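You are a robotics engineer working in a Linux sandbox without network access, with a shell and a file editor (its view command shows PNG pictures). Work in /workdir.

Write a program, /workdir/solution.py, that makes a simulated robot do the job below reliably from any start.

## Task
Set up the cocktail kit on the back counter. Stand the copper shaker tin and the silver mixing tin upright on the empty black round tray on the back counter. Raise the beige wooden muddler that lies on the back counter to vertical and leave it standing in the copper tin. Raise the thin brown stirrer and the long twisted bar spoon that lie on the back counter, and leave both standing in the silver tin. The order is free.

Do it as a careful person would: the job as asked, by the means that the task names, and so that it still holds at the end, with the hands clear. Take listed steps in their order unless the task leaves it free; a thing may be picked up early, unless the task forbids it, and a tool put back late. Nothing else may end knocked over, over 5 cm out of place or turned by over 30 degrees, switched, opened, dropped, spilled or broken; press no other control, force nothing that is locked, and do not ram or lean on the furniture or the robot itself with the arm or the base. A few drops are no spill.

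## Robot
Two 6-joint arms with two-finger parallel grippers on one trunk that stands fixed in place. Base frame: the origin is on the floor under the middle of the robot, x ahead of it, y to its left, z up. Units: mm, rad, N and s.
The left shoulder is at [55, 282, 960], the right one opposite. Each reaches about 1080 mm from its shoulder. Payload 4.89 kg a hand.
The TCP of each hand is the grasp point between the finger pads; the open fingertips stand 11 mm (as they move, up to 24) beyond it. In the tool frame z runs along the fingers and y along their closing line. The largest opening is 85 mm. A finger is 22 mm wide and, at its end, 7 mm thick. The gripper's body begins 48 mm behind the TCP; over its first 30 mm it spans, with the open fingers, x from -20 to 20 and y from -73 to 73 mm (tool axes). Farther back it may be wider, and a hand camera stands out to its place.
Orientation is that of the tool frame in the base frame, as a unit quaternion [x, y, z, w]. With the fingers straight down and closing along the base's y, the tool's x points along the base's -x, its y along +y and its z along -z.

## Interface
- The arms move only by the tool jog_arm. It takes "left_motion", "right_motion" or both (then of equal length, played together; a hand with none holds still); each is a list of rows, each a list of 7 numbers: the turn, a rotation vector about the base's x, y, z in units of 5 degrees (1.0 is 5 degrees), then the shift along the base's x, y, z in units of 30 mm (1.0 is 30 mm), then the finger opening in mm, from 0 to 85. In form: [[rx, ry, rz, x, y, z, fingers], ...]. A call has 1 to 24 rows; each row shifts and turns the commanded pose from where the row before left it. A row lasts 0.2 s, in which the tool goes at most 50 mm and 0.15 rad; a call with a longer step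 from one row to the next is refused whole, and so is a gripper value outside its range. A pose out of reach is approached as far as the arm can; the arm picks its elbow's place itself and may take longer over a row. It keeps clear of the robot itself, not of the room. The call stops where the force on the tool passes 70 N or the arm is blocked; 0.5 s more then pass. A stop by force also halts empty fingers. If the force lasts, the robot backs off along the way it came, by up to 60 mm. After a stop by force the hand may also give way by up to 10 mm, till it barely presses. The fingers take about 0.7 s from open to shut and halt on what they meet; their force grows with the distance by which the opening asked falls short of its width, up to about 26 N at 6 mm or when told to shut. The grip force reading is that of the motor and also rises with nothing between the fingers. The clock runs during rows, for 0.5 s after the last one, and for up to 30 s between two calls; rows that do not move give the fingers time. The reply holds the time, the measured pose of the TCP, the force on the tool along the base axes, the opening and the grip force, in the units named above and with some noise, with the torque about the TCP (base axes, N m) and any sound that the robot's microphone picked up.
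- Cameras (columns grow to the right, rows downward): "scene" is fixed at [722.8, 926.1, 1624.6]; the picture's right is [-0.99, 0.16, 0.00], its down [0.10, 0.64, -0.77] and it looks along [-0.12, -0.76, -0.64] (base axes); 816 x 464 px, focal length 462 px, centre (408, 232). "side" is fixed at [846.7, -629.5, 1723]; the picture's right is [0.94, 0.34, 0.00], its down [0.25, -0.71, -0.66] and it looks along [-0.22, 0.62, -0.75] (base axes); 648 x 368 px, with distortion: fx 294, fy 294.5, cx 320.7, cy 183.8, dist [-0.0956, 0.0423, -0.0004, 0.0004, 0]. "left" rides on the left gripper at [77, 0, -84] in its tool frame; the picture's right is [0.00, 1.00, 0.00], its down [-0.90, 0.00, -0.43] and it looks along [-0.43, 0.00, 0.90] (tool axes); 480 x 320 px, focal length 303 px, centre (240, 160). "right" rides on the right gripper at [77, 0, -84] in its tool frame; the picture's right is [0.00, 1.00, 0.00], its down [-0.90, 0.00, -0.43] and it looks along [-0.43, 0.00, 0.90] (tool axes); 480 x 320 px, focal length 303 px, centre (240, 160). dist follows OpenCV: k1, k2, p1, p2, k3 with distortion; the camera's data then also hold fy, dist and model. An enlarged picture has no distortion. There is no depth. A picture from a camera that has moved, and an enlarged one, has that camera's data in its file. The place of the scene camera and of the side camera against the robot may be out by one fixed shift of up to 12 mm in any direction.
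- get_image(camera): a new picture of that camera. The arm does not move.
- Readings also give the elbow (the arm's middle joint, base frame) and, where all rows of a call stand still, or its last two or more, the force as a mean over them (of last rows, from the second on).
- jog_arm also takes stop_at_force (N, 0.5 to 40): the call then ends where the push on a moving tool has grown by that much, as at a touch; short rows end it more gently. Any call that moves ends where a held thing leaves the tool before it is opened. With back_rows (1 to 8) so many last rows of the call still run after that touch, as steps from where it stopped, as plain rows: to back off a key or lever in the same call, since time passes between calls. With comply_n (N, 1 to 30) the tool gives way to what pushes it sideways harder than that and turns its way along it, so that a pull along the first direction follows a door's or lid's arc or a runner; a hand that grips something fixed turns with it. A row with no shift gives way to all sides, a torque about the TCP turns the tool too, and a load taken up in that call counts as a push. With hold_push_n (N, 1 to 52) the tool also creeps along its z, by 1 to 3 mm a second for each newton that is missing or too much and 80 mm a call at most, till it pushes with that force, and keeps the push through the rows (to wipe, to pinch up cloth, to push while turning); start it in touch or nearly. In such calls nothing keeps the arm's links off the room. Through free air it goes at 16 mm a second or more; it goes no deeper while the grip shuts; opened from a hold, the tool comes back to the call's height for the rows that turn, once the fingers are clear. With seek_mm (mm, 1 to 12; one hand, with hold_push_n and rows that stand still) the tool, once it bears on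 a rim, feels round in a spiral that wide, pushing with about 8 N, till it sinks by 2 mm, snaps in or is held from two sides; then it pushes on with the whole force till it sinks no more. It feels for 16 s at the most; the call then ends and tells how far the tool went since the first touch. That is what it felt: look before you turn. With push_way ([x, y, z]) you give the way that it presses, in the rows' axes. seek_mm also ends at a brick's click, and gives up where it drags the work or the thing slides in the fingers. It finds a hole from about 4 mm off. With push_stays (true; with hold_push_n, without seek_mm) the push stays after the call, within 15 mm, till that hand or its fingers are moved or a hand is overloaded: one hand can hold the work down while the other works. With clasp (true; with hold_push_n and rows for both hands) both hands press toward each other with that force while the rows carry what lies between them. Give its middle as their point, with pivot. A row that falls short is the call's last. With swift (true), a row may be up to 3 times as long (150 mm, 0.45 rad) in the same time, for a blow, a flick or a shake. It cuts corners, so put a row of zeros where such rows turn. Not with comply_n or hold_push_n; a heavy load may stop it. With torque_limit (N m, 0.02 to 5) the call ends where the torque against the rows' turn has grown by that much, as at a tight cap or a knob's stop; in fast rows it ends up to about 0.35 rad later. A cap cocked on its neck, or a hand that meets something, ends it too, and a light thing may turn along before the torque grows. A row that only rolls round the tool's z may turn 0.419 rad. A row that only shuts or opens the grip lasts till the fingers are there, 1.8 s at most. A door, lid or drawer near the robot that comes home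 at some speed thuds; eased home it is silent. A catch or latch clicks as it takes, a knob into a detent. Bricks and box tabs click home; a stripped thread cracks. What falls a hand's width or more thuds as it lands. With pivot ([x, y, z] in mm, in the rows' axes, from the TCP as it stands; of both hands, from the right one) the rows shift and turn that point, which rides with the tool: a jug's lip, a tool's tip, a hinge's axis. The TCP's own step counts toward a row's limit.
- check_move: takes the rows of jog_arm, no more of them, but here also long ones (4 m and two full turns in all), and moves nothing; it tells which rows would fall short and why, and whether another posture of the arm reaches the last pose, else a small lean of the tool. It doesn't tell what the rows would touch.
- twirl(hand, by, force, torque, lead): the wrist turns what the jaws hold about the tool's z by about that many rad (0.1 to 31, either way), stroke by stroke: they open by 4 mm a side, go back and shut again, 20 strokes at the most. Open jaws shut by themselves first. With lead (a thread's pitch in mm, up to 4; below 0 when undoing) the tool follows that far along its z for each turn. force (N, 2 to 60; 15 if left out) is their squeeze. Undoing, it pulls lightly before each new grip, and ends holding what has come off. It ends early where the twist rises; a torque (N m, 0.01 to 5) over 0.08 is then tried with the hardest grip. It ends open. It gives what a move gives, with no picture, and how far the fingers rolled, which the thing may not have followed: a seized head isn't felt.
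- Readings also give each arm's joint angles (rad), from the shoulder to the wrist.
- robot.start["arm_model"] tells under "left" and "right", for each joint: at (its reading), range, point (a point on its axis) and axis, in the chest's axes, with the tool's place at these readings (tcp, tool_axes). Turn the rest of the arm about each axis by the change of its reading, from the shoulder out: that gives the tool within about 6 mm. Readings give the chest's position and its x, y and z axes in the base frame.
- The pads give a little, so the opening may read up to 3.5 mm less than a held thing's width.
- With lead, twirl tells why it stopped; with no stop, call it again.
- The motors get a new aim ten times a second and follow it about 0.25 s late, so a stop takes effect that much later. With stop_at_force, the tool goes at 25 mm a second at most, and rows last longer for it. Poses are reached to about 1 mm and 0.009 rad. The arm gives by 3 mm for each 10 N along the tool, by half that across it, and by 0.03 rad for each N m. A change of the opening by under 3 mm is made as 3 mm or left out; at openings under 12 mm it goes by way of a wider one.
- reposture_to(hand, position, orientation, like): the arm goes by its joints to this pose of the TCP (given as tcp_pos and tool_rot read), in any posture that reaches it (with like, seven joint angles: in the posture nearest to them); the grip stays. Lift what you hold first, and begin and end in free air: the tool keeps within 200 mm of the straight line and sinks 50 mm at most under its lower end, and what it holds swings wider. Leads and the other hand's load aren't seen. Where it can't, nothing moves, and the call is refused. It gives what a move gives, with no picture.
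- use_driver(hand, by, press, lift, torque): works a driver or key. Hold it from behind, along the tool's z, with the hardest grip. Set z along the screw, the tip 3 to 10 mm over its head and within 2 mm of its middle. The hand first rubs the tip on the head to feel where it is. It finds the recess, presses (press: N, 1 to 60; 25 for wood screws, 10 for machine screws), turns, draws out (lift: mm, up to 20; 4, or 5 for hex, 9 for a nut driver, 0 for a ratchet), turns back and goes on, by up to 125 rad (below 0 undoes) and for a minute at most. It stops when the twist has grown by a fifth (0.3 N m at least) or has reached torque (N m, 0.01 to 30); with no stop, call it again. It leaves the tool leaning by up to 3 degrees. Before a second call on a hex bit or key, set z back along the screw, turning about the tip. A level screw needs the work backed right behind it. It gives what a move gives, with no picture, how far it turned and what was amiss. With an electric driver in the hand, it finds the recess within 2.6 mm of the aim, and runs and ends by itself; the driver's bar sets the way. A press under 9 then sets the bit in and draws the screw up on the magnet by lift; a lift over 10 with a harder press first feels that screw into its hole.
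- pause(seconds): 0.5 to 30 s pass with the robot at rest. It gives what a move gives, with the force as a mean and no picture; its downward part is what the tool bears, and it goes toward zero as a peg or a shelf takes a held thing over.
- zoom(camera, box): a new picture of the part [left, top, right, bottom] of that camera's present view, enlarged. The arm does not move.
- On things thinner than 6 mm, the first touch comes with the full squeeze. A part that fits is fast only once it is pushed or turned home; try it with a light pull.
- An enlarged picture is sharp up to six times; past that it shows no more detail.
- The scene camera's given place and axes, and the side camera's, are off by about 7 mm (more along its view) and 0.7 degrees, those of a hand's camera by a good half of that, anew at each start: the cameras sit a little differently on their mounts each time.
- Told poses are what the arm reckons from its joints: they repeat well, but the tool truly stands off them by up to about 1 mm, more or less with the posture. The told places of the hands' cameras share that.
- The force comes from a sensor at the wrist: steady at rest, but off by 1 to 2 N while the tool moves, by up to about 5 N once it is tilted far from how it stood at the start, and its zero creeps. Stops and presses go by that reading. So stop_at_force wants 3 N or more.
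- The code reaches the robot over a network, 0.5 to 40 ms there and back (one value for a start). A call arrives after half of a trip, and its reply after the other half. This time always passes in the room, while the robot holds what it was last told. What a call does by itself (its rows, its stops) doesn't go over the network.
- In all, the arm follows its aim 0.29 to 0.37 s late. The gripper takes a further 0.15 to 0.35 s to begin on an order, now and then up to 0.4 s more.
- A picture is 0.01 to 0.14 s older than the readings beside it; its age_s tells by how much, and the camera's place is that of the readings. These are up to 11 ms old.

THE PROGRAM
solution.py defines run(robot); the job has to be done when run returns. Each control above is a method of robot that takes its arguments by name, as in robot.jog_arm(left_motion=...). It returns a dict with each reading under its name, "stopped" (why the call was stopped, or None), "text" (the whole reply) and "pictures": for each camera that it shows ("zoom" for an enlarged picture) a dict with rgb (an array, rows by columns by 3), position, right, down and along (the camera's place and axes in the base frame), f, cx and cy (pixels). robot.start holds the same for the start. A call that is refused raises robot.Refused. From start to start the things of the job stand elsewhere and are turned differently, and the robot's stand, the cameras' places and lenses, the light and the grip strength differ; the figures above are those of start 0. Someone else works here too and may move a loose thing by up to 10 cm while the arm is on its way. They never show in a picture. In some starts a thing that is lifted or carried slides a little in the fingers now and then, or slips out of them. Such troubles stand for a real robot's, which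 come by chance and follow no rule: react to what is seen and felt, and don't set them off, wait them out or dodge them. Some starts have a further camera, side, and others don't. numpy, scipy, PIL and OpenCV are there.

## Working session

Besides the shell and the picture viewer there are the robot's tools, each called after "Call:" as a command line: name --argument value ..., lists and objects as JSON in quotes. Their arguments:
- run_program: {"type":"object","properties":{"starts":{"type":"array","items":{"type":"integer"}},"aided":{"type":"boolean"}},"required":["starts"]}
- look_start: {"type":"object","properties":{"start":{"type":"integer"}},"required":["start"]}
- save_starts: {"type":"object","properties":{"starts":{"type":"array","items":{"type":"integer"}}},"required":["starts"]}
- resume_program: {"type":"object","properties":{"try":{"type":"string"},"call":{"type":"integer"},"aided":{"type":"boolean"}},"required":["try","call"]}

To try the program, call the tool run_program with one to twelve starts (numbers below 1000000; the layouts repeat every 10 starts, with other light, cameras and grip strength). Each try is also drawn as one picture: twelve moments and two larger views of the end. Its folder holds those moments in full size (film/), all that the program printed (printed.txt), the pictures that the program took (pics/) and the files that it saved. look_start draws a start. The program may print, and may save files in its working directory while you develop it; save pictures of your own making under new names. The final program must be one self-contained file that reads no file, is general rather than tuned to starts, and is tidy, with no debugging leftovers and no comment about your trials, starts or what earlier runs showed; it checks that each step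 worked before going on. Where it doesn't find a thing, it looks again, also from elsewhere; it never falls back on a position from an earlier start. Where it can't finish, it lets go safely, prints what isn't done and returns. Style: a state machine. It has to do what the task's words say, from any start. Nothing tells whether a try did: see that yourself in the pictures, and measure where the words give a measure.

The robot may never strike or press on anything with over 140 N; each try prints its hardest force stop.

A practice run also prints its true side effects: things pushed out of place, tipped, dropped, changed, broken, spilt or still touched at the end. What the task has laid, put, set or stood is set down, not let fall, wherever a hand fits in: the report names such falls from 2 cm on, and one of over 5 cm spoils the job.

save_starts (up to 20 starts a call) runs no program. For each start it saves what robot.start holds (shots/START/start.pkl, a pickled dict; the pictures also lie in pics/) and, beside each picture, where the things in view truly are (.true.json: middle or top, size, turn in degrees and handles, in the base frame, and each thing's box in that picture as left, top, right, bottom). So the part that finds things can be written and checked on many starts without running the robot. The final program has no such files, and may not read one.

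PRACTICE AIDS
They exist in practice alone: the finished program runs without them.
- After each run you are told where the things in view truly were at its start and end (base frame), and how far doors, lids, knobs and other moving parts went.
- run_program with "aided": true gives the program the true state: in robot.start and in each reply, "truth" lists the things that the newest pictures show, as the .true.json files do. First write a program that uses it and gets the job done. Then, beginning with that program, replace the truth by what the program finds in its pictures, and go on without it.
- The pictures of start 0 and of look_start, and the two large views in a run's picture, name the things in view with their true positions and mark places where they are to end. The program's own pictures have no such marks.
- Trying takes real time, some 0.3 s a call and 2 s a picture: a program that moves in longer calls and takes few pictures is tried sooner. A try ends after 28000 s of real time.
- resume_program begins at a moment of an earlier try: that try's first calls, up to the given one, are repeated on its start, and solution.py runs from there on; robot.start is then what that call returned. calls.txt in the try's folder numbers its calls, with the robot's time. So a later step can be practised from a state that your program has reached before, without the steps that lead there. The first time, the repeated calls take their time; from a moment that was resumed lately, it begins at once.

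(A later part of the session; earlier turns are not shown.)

```bash
cd /workdir && cat build.sh && ./build.sh dev && wc -l solution.py src/*.py
```

```text
#!/bin/bash
# build.sh [dev | fault PT PS SEED]
cd /workdir; cat src/core.py src/plan.py src/vision.py src/job.py > solution.py
[ -n "$1" ] && cat src/devtail.py >> solution.py
[ "$1" = fault ] && { echo "PT, PS, SEED = $2, $3, $4" >> solution.py; cat src/faulttail.py >> solution.py; }
python3 -m py_compile solution.py && wc -l solution.py
[ "$1" = test ] && cat src/testtail.py >> solution.py; true
1779 solution.py
  1779 solution.py
   178 src/core.py
    44 src/devtail.py
    24 src/exp1.py
    21 src/exp2.py
    17 src/exphead.py
    26 src/faulttail.py
   708 src/job.py
   357 src/plan.py
   171 src/proto.py
    14 src/testtail.py
    53 src/testtail_old.py
   492 src/vision.py
  3884 total
```

Call:
run_program --starts '[57,58,59,60,61,62,63,64,65,66,67,68]'

```text
start 57: the program ran to its end; ended at 253 s after 124 calls; force stops 0; side effects: none; picture: runs/018_start57/film.png
truly, at the start (base frame, mm): copper shaker tin middle [598.0, -17.0, 985.0], turned -165.0 degrees; medium round tray middle [665.0, -270.0, 913.0], turned -90.0 degrees; mixing tin middle [753.0, 18.0, 975.0], turned -143.0 degrees; muddler middle [560.0, 244.0, 914.0], turned 73.0 degrees; drink stirrer middle [754.0, 214.0, 902.0], turned -92.0 degrees; bar spoon middle [660.0, 300.0, 904.0], turned -90.0 degrees
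truly, at the end (base frame, mm): copper shaker tin middle [615.0, -323.0, 990.0], turned -166.0 degrees; medium round tray middle [665.0, -270.0, 913.0], turned -90.0 degrees; mixing tin middle [702.0, -218.0, 980.0], turned -143.0 degrees; muddler middle [628.0, -326.0, 1011.0], turned 154.0 degrees; drink stirrer middle [706.0, -225.0, 987.0], turned 148.0 degrees; bar spoon middle [731.0, -234.0, 1041.0], turned 141.0 degrees; water glass middle [666.0, -584.0, 1053.0], turned -129.0 degrees
The cocktail kit is set up.

start 58: the program ran to its end; ended at 256 s after 124 calls; force stops 0; side effects: none; picture: runs/018_start58/film.png
truly, at the start (base frame, mm): copper shaker tin middle [638.0, 62.0, 985.0], turned -21.0 degrees; medium round tray middle [715.0, -270.0, 913.0], turned -90.0 degrees; mixing tin middle [808.0, -4.0, 975.0], turned -109.0 degrees; muddler middle [629.0, 212.0, 914.0], turned 143.0 degrees; drink stirrer middle [749.0, 329.0, 902.0], turned 4.0 degrees; bar spoon middle [677.0, 507.0, 904.0], turned -136.0 degrees
truly, at the end (base frame, mm): copper shaker tin middle [674.0, -322.0, 990.0], turned -9.0 degrees; medium round tray middle [715.0, -270.0, 913.0], turned -90.0 degrees; mixing tin middle [758.0, -215.0, 980.0], turned -105.0 degrees; muddler middle [687.0, -320.0, 1011.0], turned 160.0 degrees; drink stirrer middle [769.0, -201.0, 988.0], turned 170.0 degrees; bar spoon middle [782.0, -239.0, 1041.0], turned 148.0 degrees; water glass middle [716.0, -584.0, 1053.0], turned -129.0 degrees
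The cocktail kit is set up.

start 59: the program ran to its end; ended at 362 s after 173 calls; force stops 0; side effects: none; picture: runs/018_start59/film.png
truly, at the start (base frame, mm): copper shaker tin middle [615.0, -31.0, 985.0], turned 98.0 degrees; medium round tray middle [665.0, -270.0, 913.0], turned -90.0 degrees; mixing tin middle [747.0, 10.0, 975.0], turned -73.0 degrees; muddler middle [545.0, 355.0, 914.0], turned 69.0 degrees; drink stirrer middle [600.0, 150.0, 902.0], turned -162.0 degrees; bar spoon middle [659.0, 432.0, 904.0], turned -93.0 degrees
truly, at the end (base frame, mm): copper shaker tin middle [618.0, -322.0, 990.0], turned 104.0 degrees; medium round tray middle [665.0, -270.0, 913.0], turned -90.0 degrees; mixing tin middle [704.0, -218.0, 980.0], turned -73.0 degrees; muddler middle [631.0, -324.0, 1011.0], turned 158.0 degrees; drink stirrer middle [706.0, -227.0, 987.0], turned 137.0 degrees; bar spoon middle [729.0, -240.0, 1040.0], turned 131.0 degrees; water glass middle [666.0, -584.0, 1053.0], turned -129.0 degrees
CARRY: the bar spoon slipped out of the fingers
CARRY: the bar spoon slipped out of the fingers
Left out: the left arm did not get to [ 732.  -23. 1020.]: stopped in row 3 (left hand): the held thing left the tool; the commanded pose is now the measured one
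The cocktail kit is set up.

start 60: the program ran to its end; ended at 385 s after 194 calls; force stops 0; side effects: none; picture: runs/018_start60/film.png
truly, at the start (base frame, mm): copper shaker tin middle [686.0, 96.0, 985.0], turned -62.0 degrees; medium round tray middle [724.0, -199.0, 913.0], turned 91.0 degrees; mixing tin middle [831.0, 54.0, 975.0], turned -70.0 degrees; muddler middle [704.0, 299.0, 914.0], turned 74.0 degrees; drink stirrer middle [853.0, 281.0, 902.0], turned 70.0 degrees; bar spoon middle [624.0, 421.0, 904.0], turned -96.0 degrees
truly, at the end (base frame, mm): copper shaker tin middle [677.0, -251.0, 990.0], turned -63.0 degrees; medium round tray middle [724.0, -199.0, 913.0], turned 91.0 degrees; mixing tin middle [765.0, -146.0, 980.0], turned -126.0 degrees; muddler middle [686.0, -258.0, 1011.0], turned 150.0 degrees; drink stirrer middle [771.0, -150.0, 987.0], turned 154.0 degrees; bar spoon middle [799.0, -150.0, 1042.0], turned 155.0 degrees; water glass middle [766.0, -534.0, 1053.0], turned -129.0 degrees; water glass middle [707.0, -583.0, 1053.0], turned -93.0 degrees
CARRY: the stirrer slipped out of the fingers
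APPROACH: the stirrer is not seen where it should be
CARRY: the stirrer slipped out of the fingers
The cocktail kit is set up.

start 61: the program ran to its end; ended at 260 s after 123 calls; force stops 0; side effects: none; picture: runs/018_start61/film.png
truly, at the start (base frame, mm): copper shaker tin middle [567.0, 70.0, 985.0], turned -124.0 degrees; medium round tray middle [636.0, -351.0, 913.0], turned 3.0 degrees; mixing tin middle [704.0, 16.0, 975.0], turned 77.0 degrees; muddler middle [581.0, 267.0, 914.0], turned -94.0 degrees; drink stirrer middle [721.0, 320.0, 902.0], turned 84.0 degrees; bar spoon middle [660.0, 250.0, 904.0], turned -90.0 degrees
truly, at the end (base frame, mm): copper shaker tin middle [589.0, -398.0, 990.0], turned -125.0 degrees; medium round tray middle [636.0, -351.0, 913.0], turned 3.0 degrees; mixing tin middle [657.0, -300.0, 980.0], turned 68.0 degrees; muddler middle [584.0, -396.0, 1011.0], turned -34.0 degrees; drink stirrer middle [660.0, -308.0, 987.0], turned 152.0 degrees; bar spoon middle [688.0, -313.0, 1041.0], turned 145.0 degrees
The cocktail kit is set up.

start 62: the program ran to its end; ended at 538 s after 266 calls; force stops 0; side effects: none; picture: runs/018_start62/film.png
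truly, at the start (base frame, mm): copper shaker tin middle [631.0, 52.0, 985.0], turned 164.0 degrees; medium round tray middle [693.0, -197.0, 913.0], turned 94.0 degrees; mixing tin middle [811.0, 114.0, 975.0], turned 167.0 degrees; muddler middle [597.0, 396.0, 914.0], turned 94.0 degrees; drink stirrer middle [799.0, 312.0, 902.0], turned 81.0 degrees; bar spoon middle [710.0, 300.0, 904.0], turned -90.0 degrees
truly, at the end (base frame, mm): copper shaker tin middle [643.0, -254.0, 990.0], turned 161.0 degrees; medium round tray middle [693.0, -197.0, 913.0], turned 94.0 degrees; mixing tin middle [732.0, -150.0, 980.0], turned 166.0 degrees; muddler middle [656.0, -255.0, 1011.0], turned 152.0 degrees; drink stirrer middle [735.0, -161.0, 987.0], turned 151.0 degrees; bar spoon middle [765.0, -158.0, 1041.0], turned 152.0 degrees; water glass middle [716.0, -584.0, 1053.0], turned -129.0 degrees
APPROACH: the copper tin has been moved
CARRY: the stirrer slipped out of the fingers
CARRY: the stirrer slipped out of the fingers
CARRY: the stirrer slipped out of the fingers
CARRY: the muddler slipped out of the fingers
CARRY: the muddler slipped out of the fingers
The cocktail kit is set up.

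start 63: the program ran to its end; ended at 256 s after 126 calls; force stops 0; side effects: none; picture: runs/018_start63/film.png
truly, at the start (base frame, mm): copper shaker tin middle [598.0, 28.0, 985.0], turned -41.0 degrees; medium round tray middle [665.0, -270.0, 913.0], turned -90.0 degrees; mixing tin middle [762.0, 122.0, 975.0], turned 7.0 degrees; muddler middle [537.0, 236.0, 914.0], turned 106.0 degrees; drink stirrer middle [745.0, 360.0, 902.0], turned 116.0 degrees; bar spoon middle [643.0, 398.0, 904.0], turned -90.0 degrees
truly, at the end (base frame, mm): copper shaker tin middle [619.0, -326.0, 990.0], turned -37.0 degrees; medium round tray middle [665.0, -270.0, 913.0], turned -90.0 degrees; mixing tin middle [705.0, -220.0, 980.0], turned -26.0 degrees; muddler middle [631.0, -327.0, 1011.0], turned 157.0 degrees; drink stirrer middle [709.0, -228.0, 987.0], turned 150.0 degrees; bar spoon middle [735.0, -235.0, 1040.0], turned 144.0 degrees; water glass middle [666.0, -584.0, 1053.0], turned -129.0 degrees
The cocktail kit is set up.

start 64: the program ran to its end; ended at 299 s after 142 calls; force stops 0; side effects: none; picture: runs/018_start64/film.png
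truly, at the start (base frame, mm): copper shaker tin middle [626.0, 28.0, 985.0], turned -64.0 degrees; medium round tray middle [680.0, -273.0, 913.0], turned -3.0 degrees; mixing tin middle [772.0, 9.0, 975.0], turned -135.0 degrees; muddler middle [585.0, 434.0, 914.0], turned 108.0 degrees; drink stirrer middle [784.0, 352.0, 902.0], turned 64.0 degrees; bar spoon middle [690.0, 209.0, 904.0], turned 9.0 degrees
truly, at the end (base frame, mm): copper shaker tin middle [641.0, -330.0, 990.0], turned -47.0 degrees; medium round tray middle [680.0, -273.0, 913.0], turned -3.0 degrees; mixing tin middle [722.0, -223.0, 980.0], turned -154.0 degrees; muddler middle [652.0, -333.0, 1011.0], turned 157.0 degrees; drink stirrer middle [732.0, -221.0, 987.0], turned 148.0 degrees; bar spoon middle [749.0, -242.0, 1040.0], turned 156.0 degrees; water glass middle [716.0, -584.0, 1053.0], turned -129.0 degrees
APPROACH: the bar spoon is not seen where it should be
The cocktail kit is set up.

start 65: the program ran to its end; ended at 335 s after 151 calls; force stops 0; side effects: none; picture: runs/018_start65/film.png
truly, at the start (base frame, mm): copper shaker tin middle [589.0, 55.0, 985.0], turned -156.0 degrees; medium round tray middle [715.0, -220.0, 913.0], turned -90.0 degrees; mixing tin middle [731.0, 114.0, 975.0], turned -37.0 degrees; muddler middle [623.0, 236.0, 913.0], turned -6.0 degrees; drink stirrer middle [778.0, 302.0, 902.0], turned 84.0 degrees; bar spoon middle [685.0, 434.0, 904.0], turned -178.0 degrees
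truly, at the end (base frame, mm): copper shaker tin middle [672.0, -271.0, 990.0], turned -148.0 degrees; medium round tray middle [715.0, -220.0, 913.0], turned -90.0 degrees; mixing tin middle [756.0, -166.0, 980.0], turned -64.0 degrees; muddler middle [686.0, -268.0, 1011.0], turned 157.0 degrees; drink stirrer middle [757.0, -179.0, 988.0], turned 148.0 degrees; bar spoon middle [782.0, -186.0, 1040.0], turned 139.0 degrees; water glass middle [716.0, -534.0, 1053.0], turned -129.0 degrees; water glass middle [657.0, -584.0, 1053.0], turned -93.0 degrees
APPROACH: the copper tin has been moved
The cocktail kit is set up.

start 66: the program ran to its end; ended at 282 s after 137 calls; force stops 0; side effects: none; picture: runs/018_start66/film.png
truly, at the start (base frame, mm): copper shaker tin middle [616.0, -8.0, 985.0], turned 100.0 degrees; medium round tray middle [715.0, -270.0, 913.0], turned -90.0 degrees; mixing tin middle [762.0, -24.0, 975.0], turned -15.0 degrees; muddler middle [603.0, 158.0, 914.0], turned -120.0 degrees; drink stirrer middle [766.0, 161.0, 902.0], turned 154.0 degrees; bar spoon middle [694.0, 460.0, 904.0], turned 80.0 degrees
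truly, at the end (base frame, mm): copper shaker tin middle [666.0, -321.0, 990.0], turned 99.0 degrees; medium round tray middle [715.0, -270.0, 913.0], turned -90.0 degrees; mixing tin middle [756.0, -217.0, 980.0], turned -14.0 degrees; muddler middle [679.0, -329.0, 1011.0], turned 154.0 degrees; drink stirrer middle [765.0, -215.0, 987.0], turned 154.0 degrees; bar spoon middle [785.0, -231.0, 1041.0], turned 161.0 degrees; water glass middle [716.0, -584.0, 1053.0], turned -129.0 degrees
APPROACH: the muddler has been moved
The cocktail kit is set up.

start 67: the program ran to its end; ended at 254 s after 123 calls; force stops 0; side effects: none; picture: runs/018_start67/film.png
truly, at the start (base frame, mm): copper shaker tin middle [598.0, -17.0, 985.0], turned -165.0 degrees; medium round tray middle [665.0, -270.0, 913.0], turned -90.0 degrees; mixing tin middle [753.0, 18.0, 975.0], turned -143.0 degrees; muddler middle [560.0, 244.0, 914.0], turned 73.0 degrees; drink stirrer middle [754.0, 214.0, 902.0], turned -92.0 degrees; bar spoon middle [660.0, 300.0, 904.0], turned -90.0 degrees
truly, at the end (base frame, mm): copper shaker tin middle [621.0, -318.0, 990.0], turned -159.0 degrees; medium round tray middle [665.0, -270.0, 913.0], turned -90.0 degrees; mixing tin middle [704.0, -216.0, 980.0], turned -140.0 degrees; muddler middle [635.0, -324.0, 1012.0], turned 152.0 degrees; drink stirrer middle [706.0, -227.0, 987.0], turned 147.0 degrees; bar spoon middle [733.0, -230.0, 1041.0], turned 143.0 degrees; water glass middle [666.0, -584.0, 1053.0], turned -129.0 degrees
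The cocktail kit is set up.

start 68: the program ran to its end; ended at 258 s after 122 calls; force stops 0; side effects: none; picture: runs/018_start68/film.png
truly, at the start (base frame, mm): copper shaker tin middle [638.0, 62.0, 985.0], turned -21.0 degrees; medium round tray middle [715.0, -270.0, 913.0], turned -90.0 degrees; mixing tin middle [808.0, -4.0, 975.0], turned -109.0 degrees; muddler middle [629.0, 212.0, 914.0], turned 143.0 degrees; drink stirrer middle [750.0, 329.0, 902.0], turned 4.0 degrees; bar spoon middle [677.0, 507.0, 904.0], turned -136.0 degrees
truly, at the end (base frame, mm): copper shaker tin middle [666.0, -321.0, 990.0], turned -25.0 degrees; medium round tray middle [715.0, -270.0, 913.0], turned -90.0 degrees; mixing tin middle [755.0, -217.0, 980.0], turned -107.0 degrees; muddler middle [678.0, -326.0, 1011.0], turned 153.0 degrees; drink stirrer middle [758.0, -226.0, 987.0], turned 146.0 degrees; bar spoon middle [784.0, -234.0, 1041.0], turned 141.0 degrees; water glass middle [716.0, -584.0, 1053.0], turned -129.0 degrees
The cocktail kit is set up.
```

```bash
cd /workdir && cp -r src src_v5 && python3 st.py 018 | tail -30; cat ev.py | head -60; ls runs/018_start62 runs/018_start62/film
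```

```text
stirrer 76 grips 10 slips: 010/21:C1@2s,z964 012/33:C1@2s,z970 012/42:C2@5s,z1026 016/53:C2@8s,z1107 016/53:C2@5s,z1049 016/54:C3@9s,z1269 017/19:C3@8s,z1271 018/60:C2@4s,z1009 018/60:C2@4s,z1022 018/62:C3@10s,z1262
    release heights -1 0 6 0 -3 7 6 0 0 1* 2* 0 7 -1 0 10 8 -1 -2 0 0 0 7 0* 4* 10 8 1 0 -1 1* 7 7 0 7 10 0 0 0 0* 0 1 0 -1 11 0 0* 0 0 5 0 2 9* 5 2 0 4* 4 7 7 2 5 9 6 4
muddler 80 grips 8 slips: 008/17:C2@7s,z1307 016/45:C4@13s,z1320 016/46:C2@6s,z1127 016/51:C3@10s,z1320 017/28:C4@6s,z1321 017/37:C3@5s,z1290 018/62:C2@5s,z1033 018/62:C1@2s,z970
    release heights -1 2* 3* 1* 3* -1* 0* -5 5* 5* 1* 3* 1* 4* 1* 5* -1 3* 0* 0* 3* -2* 3* 0 4* 2* 2* 0* 4* 0* 1* 3* 9 13 2* 3* 0* 3* 7* 2* 1* 2* 0 2* 0* 1* 0* 0* 0* 6* 6* 2* 6* 2* 6* 7 3* 3* 2* 5 3 0 3*
bar spoon 80 grips 17 slips: 008/14:C1@2s,z964 008/14:C1@2s,z964 008/19:C1@2s,z963 010/21:C1@2s,z964 010/22:C2@7s,z1146 010/27:C1@2s,z964 010/31:C2@4s,z1026 012/37:C1@2s,z968 012/38:C1@1s,z969 012/42:C2@4s,z1034 016/51:C1@2s,z969 016/51:C2@3s,z989 016/53:C2@7s,z1146 017/19:C2@4s,z1015 017/22:S8@29s,z1101 018/59:C3@9s,z1278 018/59:C2@3s,z930
    release heights -3* 0* -2* 5* -3* -4* -2* -3* -3* 2* 0* -4* -4* -3* 3* -1* -1* -5* 0* -1* -2* 0* -3* -1* -2* 0* 0* 3* 1* -2* -3* 4* 0* -2* 5* -3* -2* -1* 0* 0* -3* -1* 0* -3* -1* -3* -2* 0* 1* 0* 1* 0* -4* 4* -2* 0* 0* 0* -2* -4* -4* -3*
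import sys,glob,time,dev
from dev import *
for f in ('core','plan','vision'): exec(open(f'/workdir/src/{f}.py').read())
FR={0:600,1:500,2:550,3:500,4:550,5:550,6:550,7:500,8:550,9:500}
def ownblock(d):
    r=d['readings']; s=d['cam']
    P=Pose(np.array(r[s+'_tcp_pos']),Rotation.from_quat(r[s+'_tool_rot']).as_matrix())
    h=finger_spheres(r[s+'_finger_gap'])
    return np.c_[P.to_base(h[:,:3]),h[:,3]+2.5]
def view(d): 
    v=View(d['pic'],ownblock(d)); v.rgb=d['pic']['rgb']; return v
def showfield(v,s=0):
    f=v.edges(s); a=np.arctan2(f[...,1],f[...,0]); m=np.hypot(f[...,0],f[...,1])
    im=cv2.cvtColor(np.dstack([(a/np.pi*90)%180,np.full_like(a,200),np.clip(m*255,0,255)]).astype(np.uint8),cv2.COLOR_HSV2RGB)
    im[v.clear==0]=(gam(v.rgb)[v.clear==0]*np.array([1,0.6,0.6])).astype(np.uint8); return im
def hpose(r,s): return Pose(np.array(r[s+'_tcp_pos']),Rotation.from_quat(r[s+'_tool_rot']).as_matrix())
_C={}
def cal(s):
    if s not in _C:
        S=load(s); _C[s]={sd:camera_error(View(S['pictures'][sd]),hpose(S,sd),S[sd+'_finger_gap']) for sd in ('left','right')}
    return _C[s]
def cview(d,s):
    p=dict(d['pic']); p['position']=p['position']+hpose(d['readings'],d['cam']).R@cal(s)[d['cam']]
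    v=View(p,ownblock(d)); v.rgb=p['rgb']; v.pic=p; return v
def startviews(s):
    S=load(s); return [cview(dict(pic=S['pictures'][sd],readings=S,cam=sd),s) for sd in ('left','right')]
def tbody(t,n):
    c=np.array(t['centre']); a=UP*TINS[n].height/2 if n in TINS else -level(np.radians(t['yaw']))*STICKS[n].length/2
    return Body(n,c-a,c+a)
def err(b,t):
    d=b.middle-t.middle; return (round(float(d@t.axis),1),round(float(d@np.cross(UP,t.axis)),1),round(math.degrees((azimuth(b.axis)-azimuth(t.axis)+math.pi)%math.tau-math.pi),1))
def allblock(d):
    r=d['readings']; o='left' if d['cam']=='right' else 'right'; h=hand_spheres(r[o+'_finger_gap']); P=hpose(r,o)
    return np.vstack([ownblock(d),np.c_[P.to_base(h[:,:3]),h[:,3]+3]])
def cview2(d,s):
    p=dict(d['pic']); p['position']=p['position']+hpose(d['readings'],d['cam']).R@cal(s)[d['cam']]
    v=View(p,allblock(d)); v.rgb=p['rgb']; v.pic=p; return v
def draw(v,b,col=(255,0,0),im=None):
    if im is None: im=gam(v.rgb); im[v.clear==0]=im[v.clear==0]//4*3
    for p in (b.foot,b.head): cv2.circle(im,tuple(v.project(p).round().astype(int).tolist()),4,col,1)
    for p in np.linspace(b.foot,b.head,12): cv2.circle(im,tuple(v.project(p).round().astype(int).tolist()),0,col,1)
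    return im
def drawtin(v,b,im=None,col=(0,255,0)):
    if im is None: im=gam(v.rgb)
    ring=(frame(b.axis,(0.6,0.7,0.4))[:,:2]@CIRCLE[:,:2].T).T
    for e,r in zip((b.foot,b.head),b.radii):
        for p in v.project(e+ring*r): cv2.circle(im,tuple(np.clip(p,-99,999).round().astype(int).tolist()),1,col,-1)
    return im
exec(open('/workdir/src/job.py').read())
def rec(d):
    """View, room and held bodies of a dev-build record"""
    r=d['readings']; s=d['cam']; p=dict(d['pic']); p['position']=p['position']+hpose(r,s).R@d['err']
    v=View(p,allblock(d)); v.rgb=p['rgb']; v.pic=p
    room=Room(d['front'],d['tray'],{n:Body(n,*b) for n,b in d['bodies'].items()})
    v.room=room; v.held={sd:Body(*b).moved(hpose(r,sd).to_base) for sd,b in d['held'].items()}; v.hand={sd:hpose(r,sd) for sd in ('left','right')}
    return v
def pics(run,idx,name='a',cols=3,sc=1.0):
    D=data(run); ims=[]
    for i in idx:
        v=rec(D[i]); im=gam(v.rgb)
runs/018_start62:
calls.txt
data.pkl
film
film.png
log.txt
pics
printed.txt
solution.py

runs/018_start62/film:
00_0s.png
01_33s.png
02_68s.png
03_88s.png
04_114s.png
05_148s.png
06_186s.png
07_234s.png
08_297s.png
09_351s.png
10_440s.png
11_538s.png
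```

View /workdir/runs/018_start62/film.png

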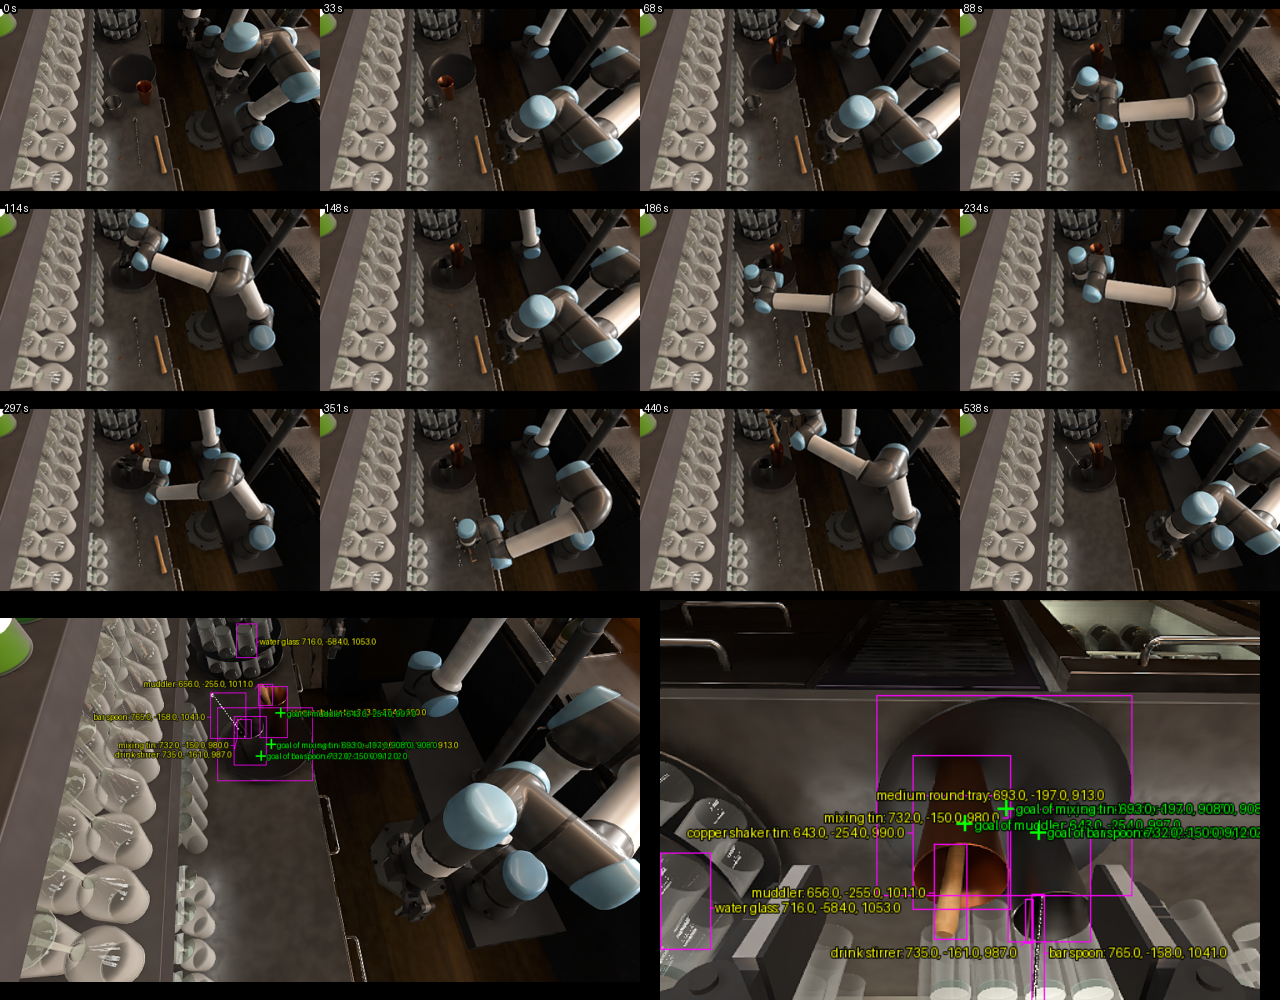

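```bash
cd /workdir && cat src/devtail.py && grep -v "^  *jog" runs/018_start62/log.txt | cut -c1-170 | sed -n 1,200p | head -150
```

```text
# ---- DEV ONLY
import pickle, time, traceback
_LOG = open('log.txt', 'w'); _DATA = []
def _log(*a): print(*a, file=_LOG, flush=True)
def _b(b): return None if b is None else f"{b.name[:3]} {b.foot.round().astype(int).tolist()}->{b.head.round().astype(int).tolist()}"
_jog = Link.jog
def jog(self, side, rows, **o):
    s = _jog(self, side, rows, **o); r = self.readings
    _log('  %.1f' % r['clock'], side[0], len(rows), 'feel' if o else '', r[side + '_tcp_pos'], 'F', r[side + '_force'], 'gap', r[side + '_finger_gap'], (s or '')[:90], r.get('sound') or '', 'HEARD ' + r['text'][r['text'].find('ound'):][:120] if 'ound' in r['text'] else '')
    return s
Link.jog = jog
_view = Arm.view
def view(self, picture):
    j = _JOB[0]
    _DATA.append(dict(state=_JOB[1], cam=self.side, pic=picture, err=self.camera_error, cur=j.errand and j.errand.name, front=self.room.front, tray=self.room.tray,
                      bodies={n: (b.foot, b.head) for n, b in self.room.bodies.items()}, held={a.side: (a.held.name, a.held.foot, a.held.head) for a in (self, self.other) if a.held},
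                      readings={k: v for k, v in self.link.readings.items() if k.startswith(('left_', 'right_', 'clock'))}))
    _log('  pic', len(_DATA) - 1, self.side)
    return _view(self, picture)
Arm.view = view
def _wrap(name):
    f = globals()[name]
    def g(*a, **k):
        t = time.time(); r = f(*a, **k)
        if isinstance(r, Sighting): _log('     ', name, '%.2f/%.1f' % (r.score, r.seen), _b(r.body), '%.1fs' % (time.time() - t))
        else: _log('     ', name, _b(r) if isinstance(r, Body) else r)
        return r
    globals()[name] = g
for _n in ('find_front', 'find_tray', 'find_standing_tin', 'find_fallen_tin', 'find_held_tin', 'find_lying_stick', 'find_held_stick', 'find_stick_in_tin', 'find_stick_on_counter', 'find_again'): _wrap(_n)
_JOB = [None, None]
def _state(s):
    f = getattr(Job, s.name.lower())
    def g(self):
        _JOB[:] = self, s.name
        _log('==', s.name, self.errand and (type(self.errand).__name__, self.errand.name, self.errand.arm.side))
        try: return f(self)
        except Failed as e: _log('FAILED', e); raise
    setattr(Job, s.name.lower(), g)
for _s in State: _state(_s)
def run(robot):
    try: Job(robot).run()
    finally: pickle.dump(_DATA, open('data.pkl', 'wb'))
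== ORIENT None
  pic 0 left
  pic 1 right
      find_front 547.0
== SURVEY None
  2.5 l 8  [527.0, 460.2, 1239.9] F [0.2, 0.7, -1.1] gap 85.2   
  4.8 r 8  [527.3, -260.7, 1240.3] F [-0.5, -0.1, 0.1] gap 85.2   
  pic 2 left
  pic 3 right
  7.6 l 10  [527.4, 169.9, 1240.0] F [0.3, 1.5, -0.8] gap 85.2   
  pic 4 left
  10.3 l 10  [526.6, 460.2, 1239.8] F [-0.2, 0.3, -1.0] gap 85.2   
  12.8 r 9  [526.9, -19.7, 1239.8] F [0.0, -0.2, -0.4] gap 85.2   
  pic 5 right
      find_tray [ 689.25 -202.5 ]
      find_standing_tin 0.55/1.0 cop [632, 51, 900]->[632, 51, 1069] 0.5s
      find_standing_tin 0.32/1.0 sil [808, 116, 900]->[808, 116, 1049] 0.7s
      find_fallen_tin 0.36/1.0 sil [548, 342, 953]->[541, 491, 945] 9.4s
      find_lying_stick 0.79/1.0 mud [588, 500, 912]->[601, 295, 912] 0.3s
      find_lying_stick 0.00/1.0 mud [551, -353, 912]->[528, -150, 912] 0.3s
      find_lying_stick 0.74/0.9 mud [589, 501, 912]->[600, 296, 912] 0.2s
      find_lying_stick 0.21/0.3 mud [646, -448, 912]->[532, -276, 912] 0.2s
      find_stick_on_counter 0.79/1.0 mud [588, 500, 912]->[601, 295, 912] 0.9s
      find_lying_stick 0.72/1.0 bar [708, 159, 903]->[705, 449, 903] 0.2s
      find_lying_stick 0.02/0.5 bar [673, -368, 903]->[425, -217, 903] 0.2s
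      find_lying_stick 0.68/1.0 bar [707, 157, 903]->[706, 447, 903] 0.2s
      find_lying_stick 0.68/0.7 bar [708, 153, 903]->[708, 443, 903] 0.2s
      find_stick_on_counter 0.72/1.0 bar [708, 159, 903]->[705, 449, 903] 0.9s
      find_lying_stick 0.71/1.0 sti [808, 400, 902]->[782, 231, 902] 0.2s
      find_lying_stick 0.14/0.4 sti [585, -339, 902]->[494, -195, 902] 0.2s
      find_lying_stick 0.70/1.0 sti [808, 399, 902]->[782, 230, 902] 0.2s
      find_lying_stick 0.74/1.0 sti [809, 387, 902]->[783, 219, 902] 0.2s
      find_stick_on_counter 0.74/1.0 sti [809, 387, 902]->[783, 219, 902] 0.7s
== CHOOSE None
== APPROACH ('PlaceTin', 'copper tin', 'right')
  25.3 r 7  [613.9, 96.0, 1148.2] F [0.5, -1.8, -0.5] gap 85.2   
  pic 6 right
      find_standing_tin 0.50/1.0 cop [632, 51, 900]->[632, 51, 1069] 0.2s
      find_again cop [632, 51, 900]->[632, 51, 1069]
  27.3 r 2  [615.2, 94.2, 1109.9] F [0.6, -1.4, 0.0] gap 36.0   
  pic 7 right
      find_standing_tin 0.44/1.0 cop [749, -5, 900]->[749, -5, 1069] 0.2s
      find_again cop [749, -5, 900]->[749, -5, 1069]
FAILED the copper tin has been moved
== RECOVER ('PlaceTin', 'copper tin', 'right')
  29.9 r 9  [612.7, 101.4, 1199.2] F [0.8, -1.7, -1.1] gap 36.0   
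== SURVEY None
  33.0 r 12  [526.6, -260.0, 1240.4] F [-0.1, 0.0, -0.1] gap 85.2   
  pic 8 left
  pic 9 right
  35.7 l 10  [526.5, 169.8, 1239.8] F [0.1, 1.3, -1.1] gap 85.2   
  pic 10 left
  38.4 l 10  [527.1, 460.8, 1240.0] F [0.3, 0.5, -1.3] gap 85.2   
  41.0 r 8  [527.1, -20.5, 1239.9] F [0.2, -1.0, 0.6] gap 85.2   
  pic 11 right
      find_tray [ 688.5  -202.75]
      find_standing_tin 0.54/1.0 cop [734, -3, 900]->[734, -3, 1069] 2.0s
      find_standing_tin 0.33/1.0 sil [808, 116, 900]->[808, 116, 1049] 1.5s
      find_fallen_tin 0.35/1.0 sil [549, 342, 952]->[540, 491, 945] 12.5s
      find_lying_stick 0.78/1.0 mud [588, 500, 912]->[601, 295, 912] 0.2s
      find_lying_stick 0.00/1.0 mud [550, -353, 912]->[529, -149, 912] 0.2s
      find_lying_stick 0.73/0.9 mud [589, 500, 912]->[600, 295, 912] 0.2s
      find_lying_stick 0.21/0.3 mud [652, -447, 912]->[532, -278, 912] 0.2s
      find_stick_on_counter 0.78/1.0 mud [588, 500, 912]->[601, 295, 912] 0.7s
      find_lying_stick 0.71/1.0 bar [708, 159, 903]->[705, 449, 903] 0.2s
      find_lying_stick 0.00/0.6 bar [717, -372, 903]->[442, -280, 903] 0.2s
      find_lying_stick 0.62/1.0 bar [708, 159, 903]->[706, 449, 903] 0.2s
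      find_lying_stick 0.64/0.7 bar [709, 151, 903]->[708, 441, 903] 0.2s
      find_stick_on_counter 0.71/1.0 bar [708, 159, 903]->[705, 449, 903] 0.9s
      find_lying_stick 0.69/1.0 sti [807, 401, 902]->[782, 232, 902] 0.2s
      find_lying_stick 0.08/0.6 sti [580, -338, 902]->[533, -174, 902] 0.2s
      find_lying_stick 0.67/1.0 sti [809, 399, 902]->[782, 230, 902] 0.2s
      find_lying_stick 0.68/1.0 sti [810, 388, 902]->[784, 219, 902] 0.2s
      find_stick_on_counter 0.69/1.0 sti [807, 401, 902]->[782, 232, 902] 0.8s
== CHOOSE None
== APPROACH ('PlaceTin', 'copper tin', 'right')
  53.9 r 8  [715.9, 43.1, 1147.4] F [0.7, -1.6, -0.8] gap 85.2   
  pic 12 right
      find_standing_tin 0.57/1.0 cop [734, 0, 900]->[734, 0, 1069] 0.1s
      find_again cop [734, 0, 900]->[734, 0, 1069]
  55.9 r 2  [717.2, 42.6, 1110.1] F [1.0, -1.2, -0.3] gap 36.0   
  pic 13 right
      find_standing_tin 0.57/1.0 cop [734, 0, 900]->[734, 0, 1069] 0.1s
      find_again cop [734, 0, 900]->[734, 0, 1069]
== GRASP ('PlaceTin', 'copper tin', 'right')
  58.7 r 7 feel [718.6, 39.4, 1058.4] F [0.3, -1.2, -0.2] gap 36.0   
  60.6 r 3  [718.6, 39.3, 1058.7] F [1.1, -1.8, 0.9] gap 9.2   
== CARRY ('PlaceTin', 'copper tin', 'right')
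  62.1 r 4  [718.9, 39.3, 1090.5] F [0.9, -1.6, -3.0] gap 9.2   
  pic 14 right
      find_held_tin 0.51/1.0 cop [735, 2, 932]->[732, 2, 1101] 0.4s
  63.6 r 2  [703.3, 46.2, 1117.5] F [1.1, -2.2, -3.2] gap 9.2   
  pic 15 right
      find_held_tin 0.51/1.0 cop [715, 8, 959]->[715, 9, 1128] 0.5s
  67.8 r 13  [630.8, -217.3, 1117.9] F [1.4, -1.2, -2.6] gap 9.2   
  pic 16 right
      find_held_tin 0.53/1.0 cop [644, -253, 959]->[643, -254, 1128] 0.5s
      find_tray [ 689.25 -201.5 ]
== SET_DOWN ('PlaceTin', 'copper tin', 'right')
  69.2 r 1  [633.1, -217.4, 1117.3] F [0.9, -1.3, -2.1] gap 9.2   
  71.5 r 6 feel [632.1, -217.5, 1075.5] F [0.9, -1.8, -2.7] gap 9.2   
  74.8 r 21 feel [632.0, -218.1, 1064.2] F [-0.1, -1.4, -0.3] gap 9.2 stopped in row 14 (right hand): the force on the tool changed by as much as was asked; the  
  76.7 r 3  [632.0, -218.1, 1064.2] F [0.8, -1.9, -0.3] gap 35.6   
== CHECK ('PlaceTin', 'copper tin', 'right')
  79.2 r 9  [631.8, -218.0, 1154.2] F [0.9, -1.7, -0.2] gap 35.6   
  pic 17 right
      find_standing_tin 0.58/1.0 cop [644, -255, 905]->[644, -255, 1074] 0.1s
      find_again cop [644, -255, 905]->[644, -255, 1074]
== CHOOSE None
== APPROACH ('PlaceTin', 'silver tin', 'left')
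  82.5 r 6  [527.3, -260.2, 1240.5] F [0.3, -0.9, 0.3] gap 85.2   
  85.7 l 13  [819.9, 162.3, 1128.5] F [0.2, 2.0, -1.6] gap 85.2   
  pic 18 left
      find_standing_tin 0.52/1.0 sil [810, 115, 900]->[810, 115, 1049] 0.1s
      find_again sil [810, 115, 900]->[810, 115, 1049]
  87.6 l 5  [809.2, 161.1, 1090.6] F [0.9, 1.7, -1.2] gap 36.4   
  pic 19 left
      find_standing_tin 0.49/1.0 sil [810, 115, 900]->[810, 115, 1049] 0.0s
      find_again sil [810, 115, 900]->[810, 115, 1049]
== GRASP ('PlaceTin', 'silver tin', 'left')
  90.4 l 7 feel [809.3, 157.8, 1039.0] F [0.2, 1.9, -1.3] gap 36.4   
  92.3 l 3  [809.3, 157.7, 1039.1] F [0.2, 1.1, -0.9] gap 6.8   
== CARRY ('PlaceTin', 'silver tin', 'left')
  93.8 l 4  [809.6, 158.0, 1070.2] F [0.1, 1.8, -3.9] gap 6.8   
  pic 20 left
      find_held_tin 0.38/1.0 sil [811, 117, 930]->[810, 117, 1079] 0.4s
  96.5 l 8  [770.0, 34.3, 1099.6] F [0.7, 2.2, -3.6] gap 6.8   
  pic 21 left
      find_held_tin 0.41/1.0 sil [769, -7, 960]->[770, -6, 1109] 0.4s
  99.2 l 8  [732.5, -110.3, 1099.3] F [0.7, 2.4, -3.6] gap 6.8   
  pic 22 left
      find_held_tin 0.31/1.0 sil [734, -150, 958]->[734, -150, 1107] 0.5s
      find_tray [ 687.75 -194.75]
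== SET_DOWN ('PlaceTin', 'silver tin', 'left')
  100.6 l 1  [731.6, -111.0, 1099.8] F [0.5, 2.5, -3.6] gap 6.8   
  102.9 l 6 feel [730.4, -110.8, 1058.3] F [0.3, 2.3, -3.1] gap 6.8   
  106.5 l 21 feel [730.9, -110.4, 1044.2] F [0.7, 2.0, -3.3] gap 6.8 stopped in row 15 (left hand): the force on the tool changed by as much as was asked; the   
  108.2 l 3  [730.9, -110.4, 1044.2] F [0.6, 2.1, -1.2] gap 36.4   
== CHECK ('PlaceTin', 'silver tin', 'left')
  110.7 l 9  [730.3, -110.5, 1133.8] F [0.4, 1.8, -2.1] gap 36.4   
  pic 23 left
      find_standing_tin 0.51/1.0 sil [731, -150, 905]->[731, -150, 1054] 0.1s
      find_again sil [731, -150, 905]->[731, -150, 1054]
== CHOOSE None
== APPROACH ('StandStick', 'stirrer', 'left')
  114.2 r 14  [702.1, -316.7, 1308.4] F [-0.8, -1.3, 0.4] gap 85.2   
  118.1 l 16  [783.9, 250.0, 1014.2] F [0.4, -0.1, -0.5] gap 84.8   
  pic 24 left
      find_again sti [812, 400, 902]->[786, 231, 902]
  119.9 l 5  [789.8, 248.3, 964.0] F [0.1, 0.3, 0.1] gap 26.4   
```

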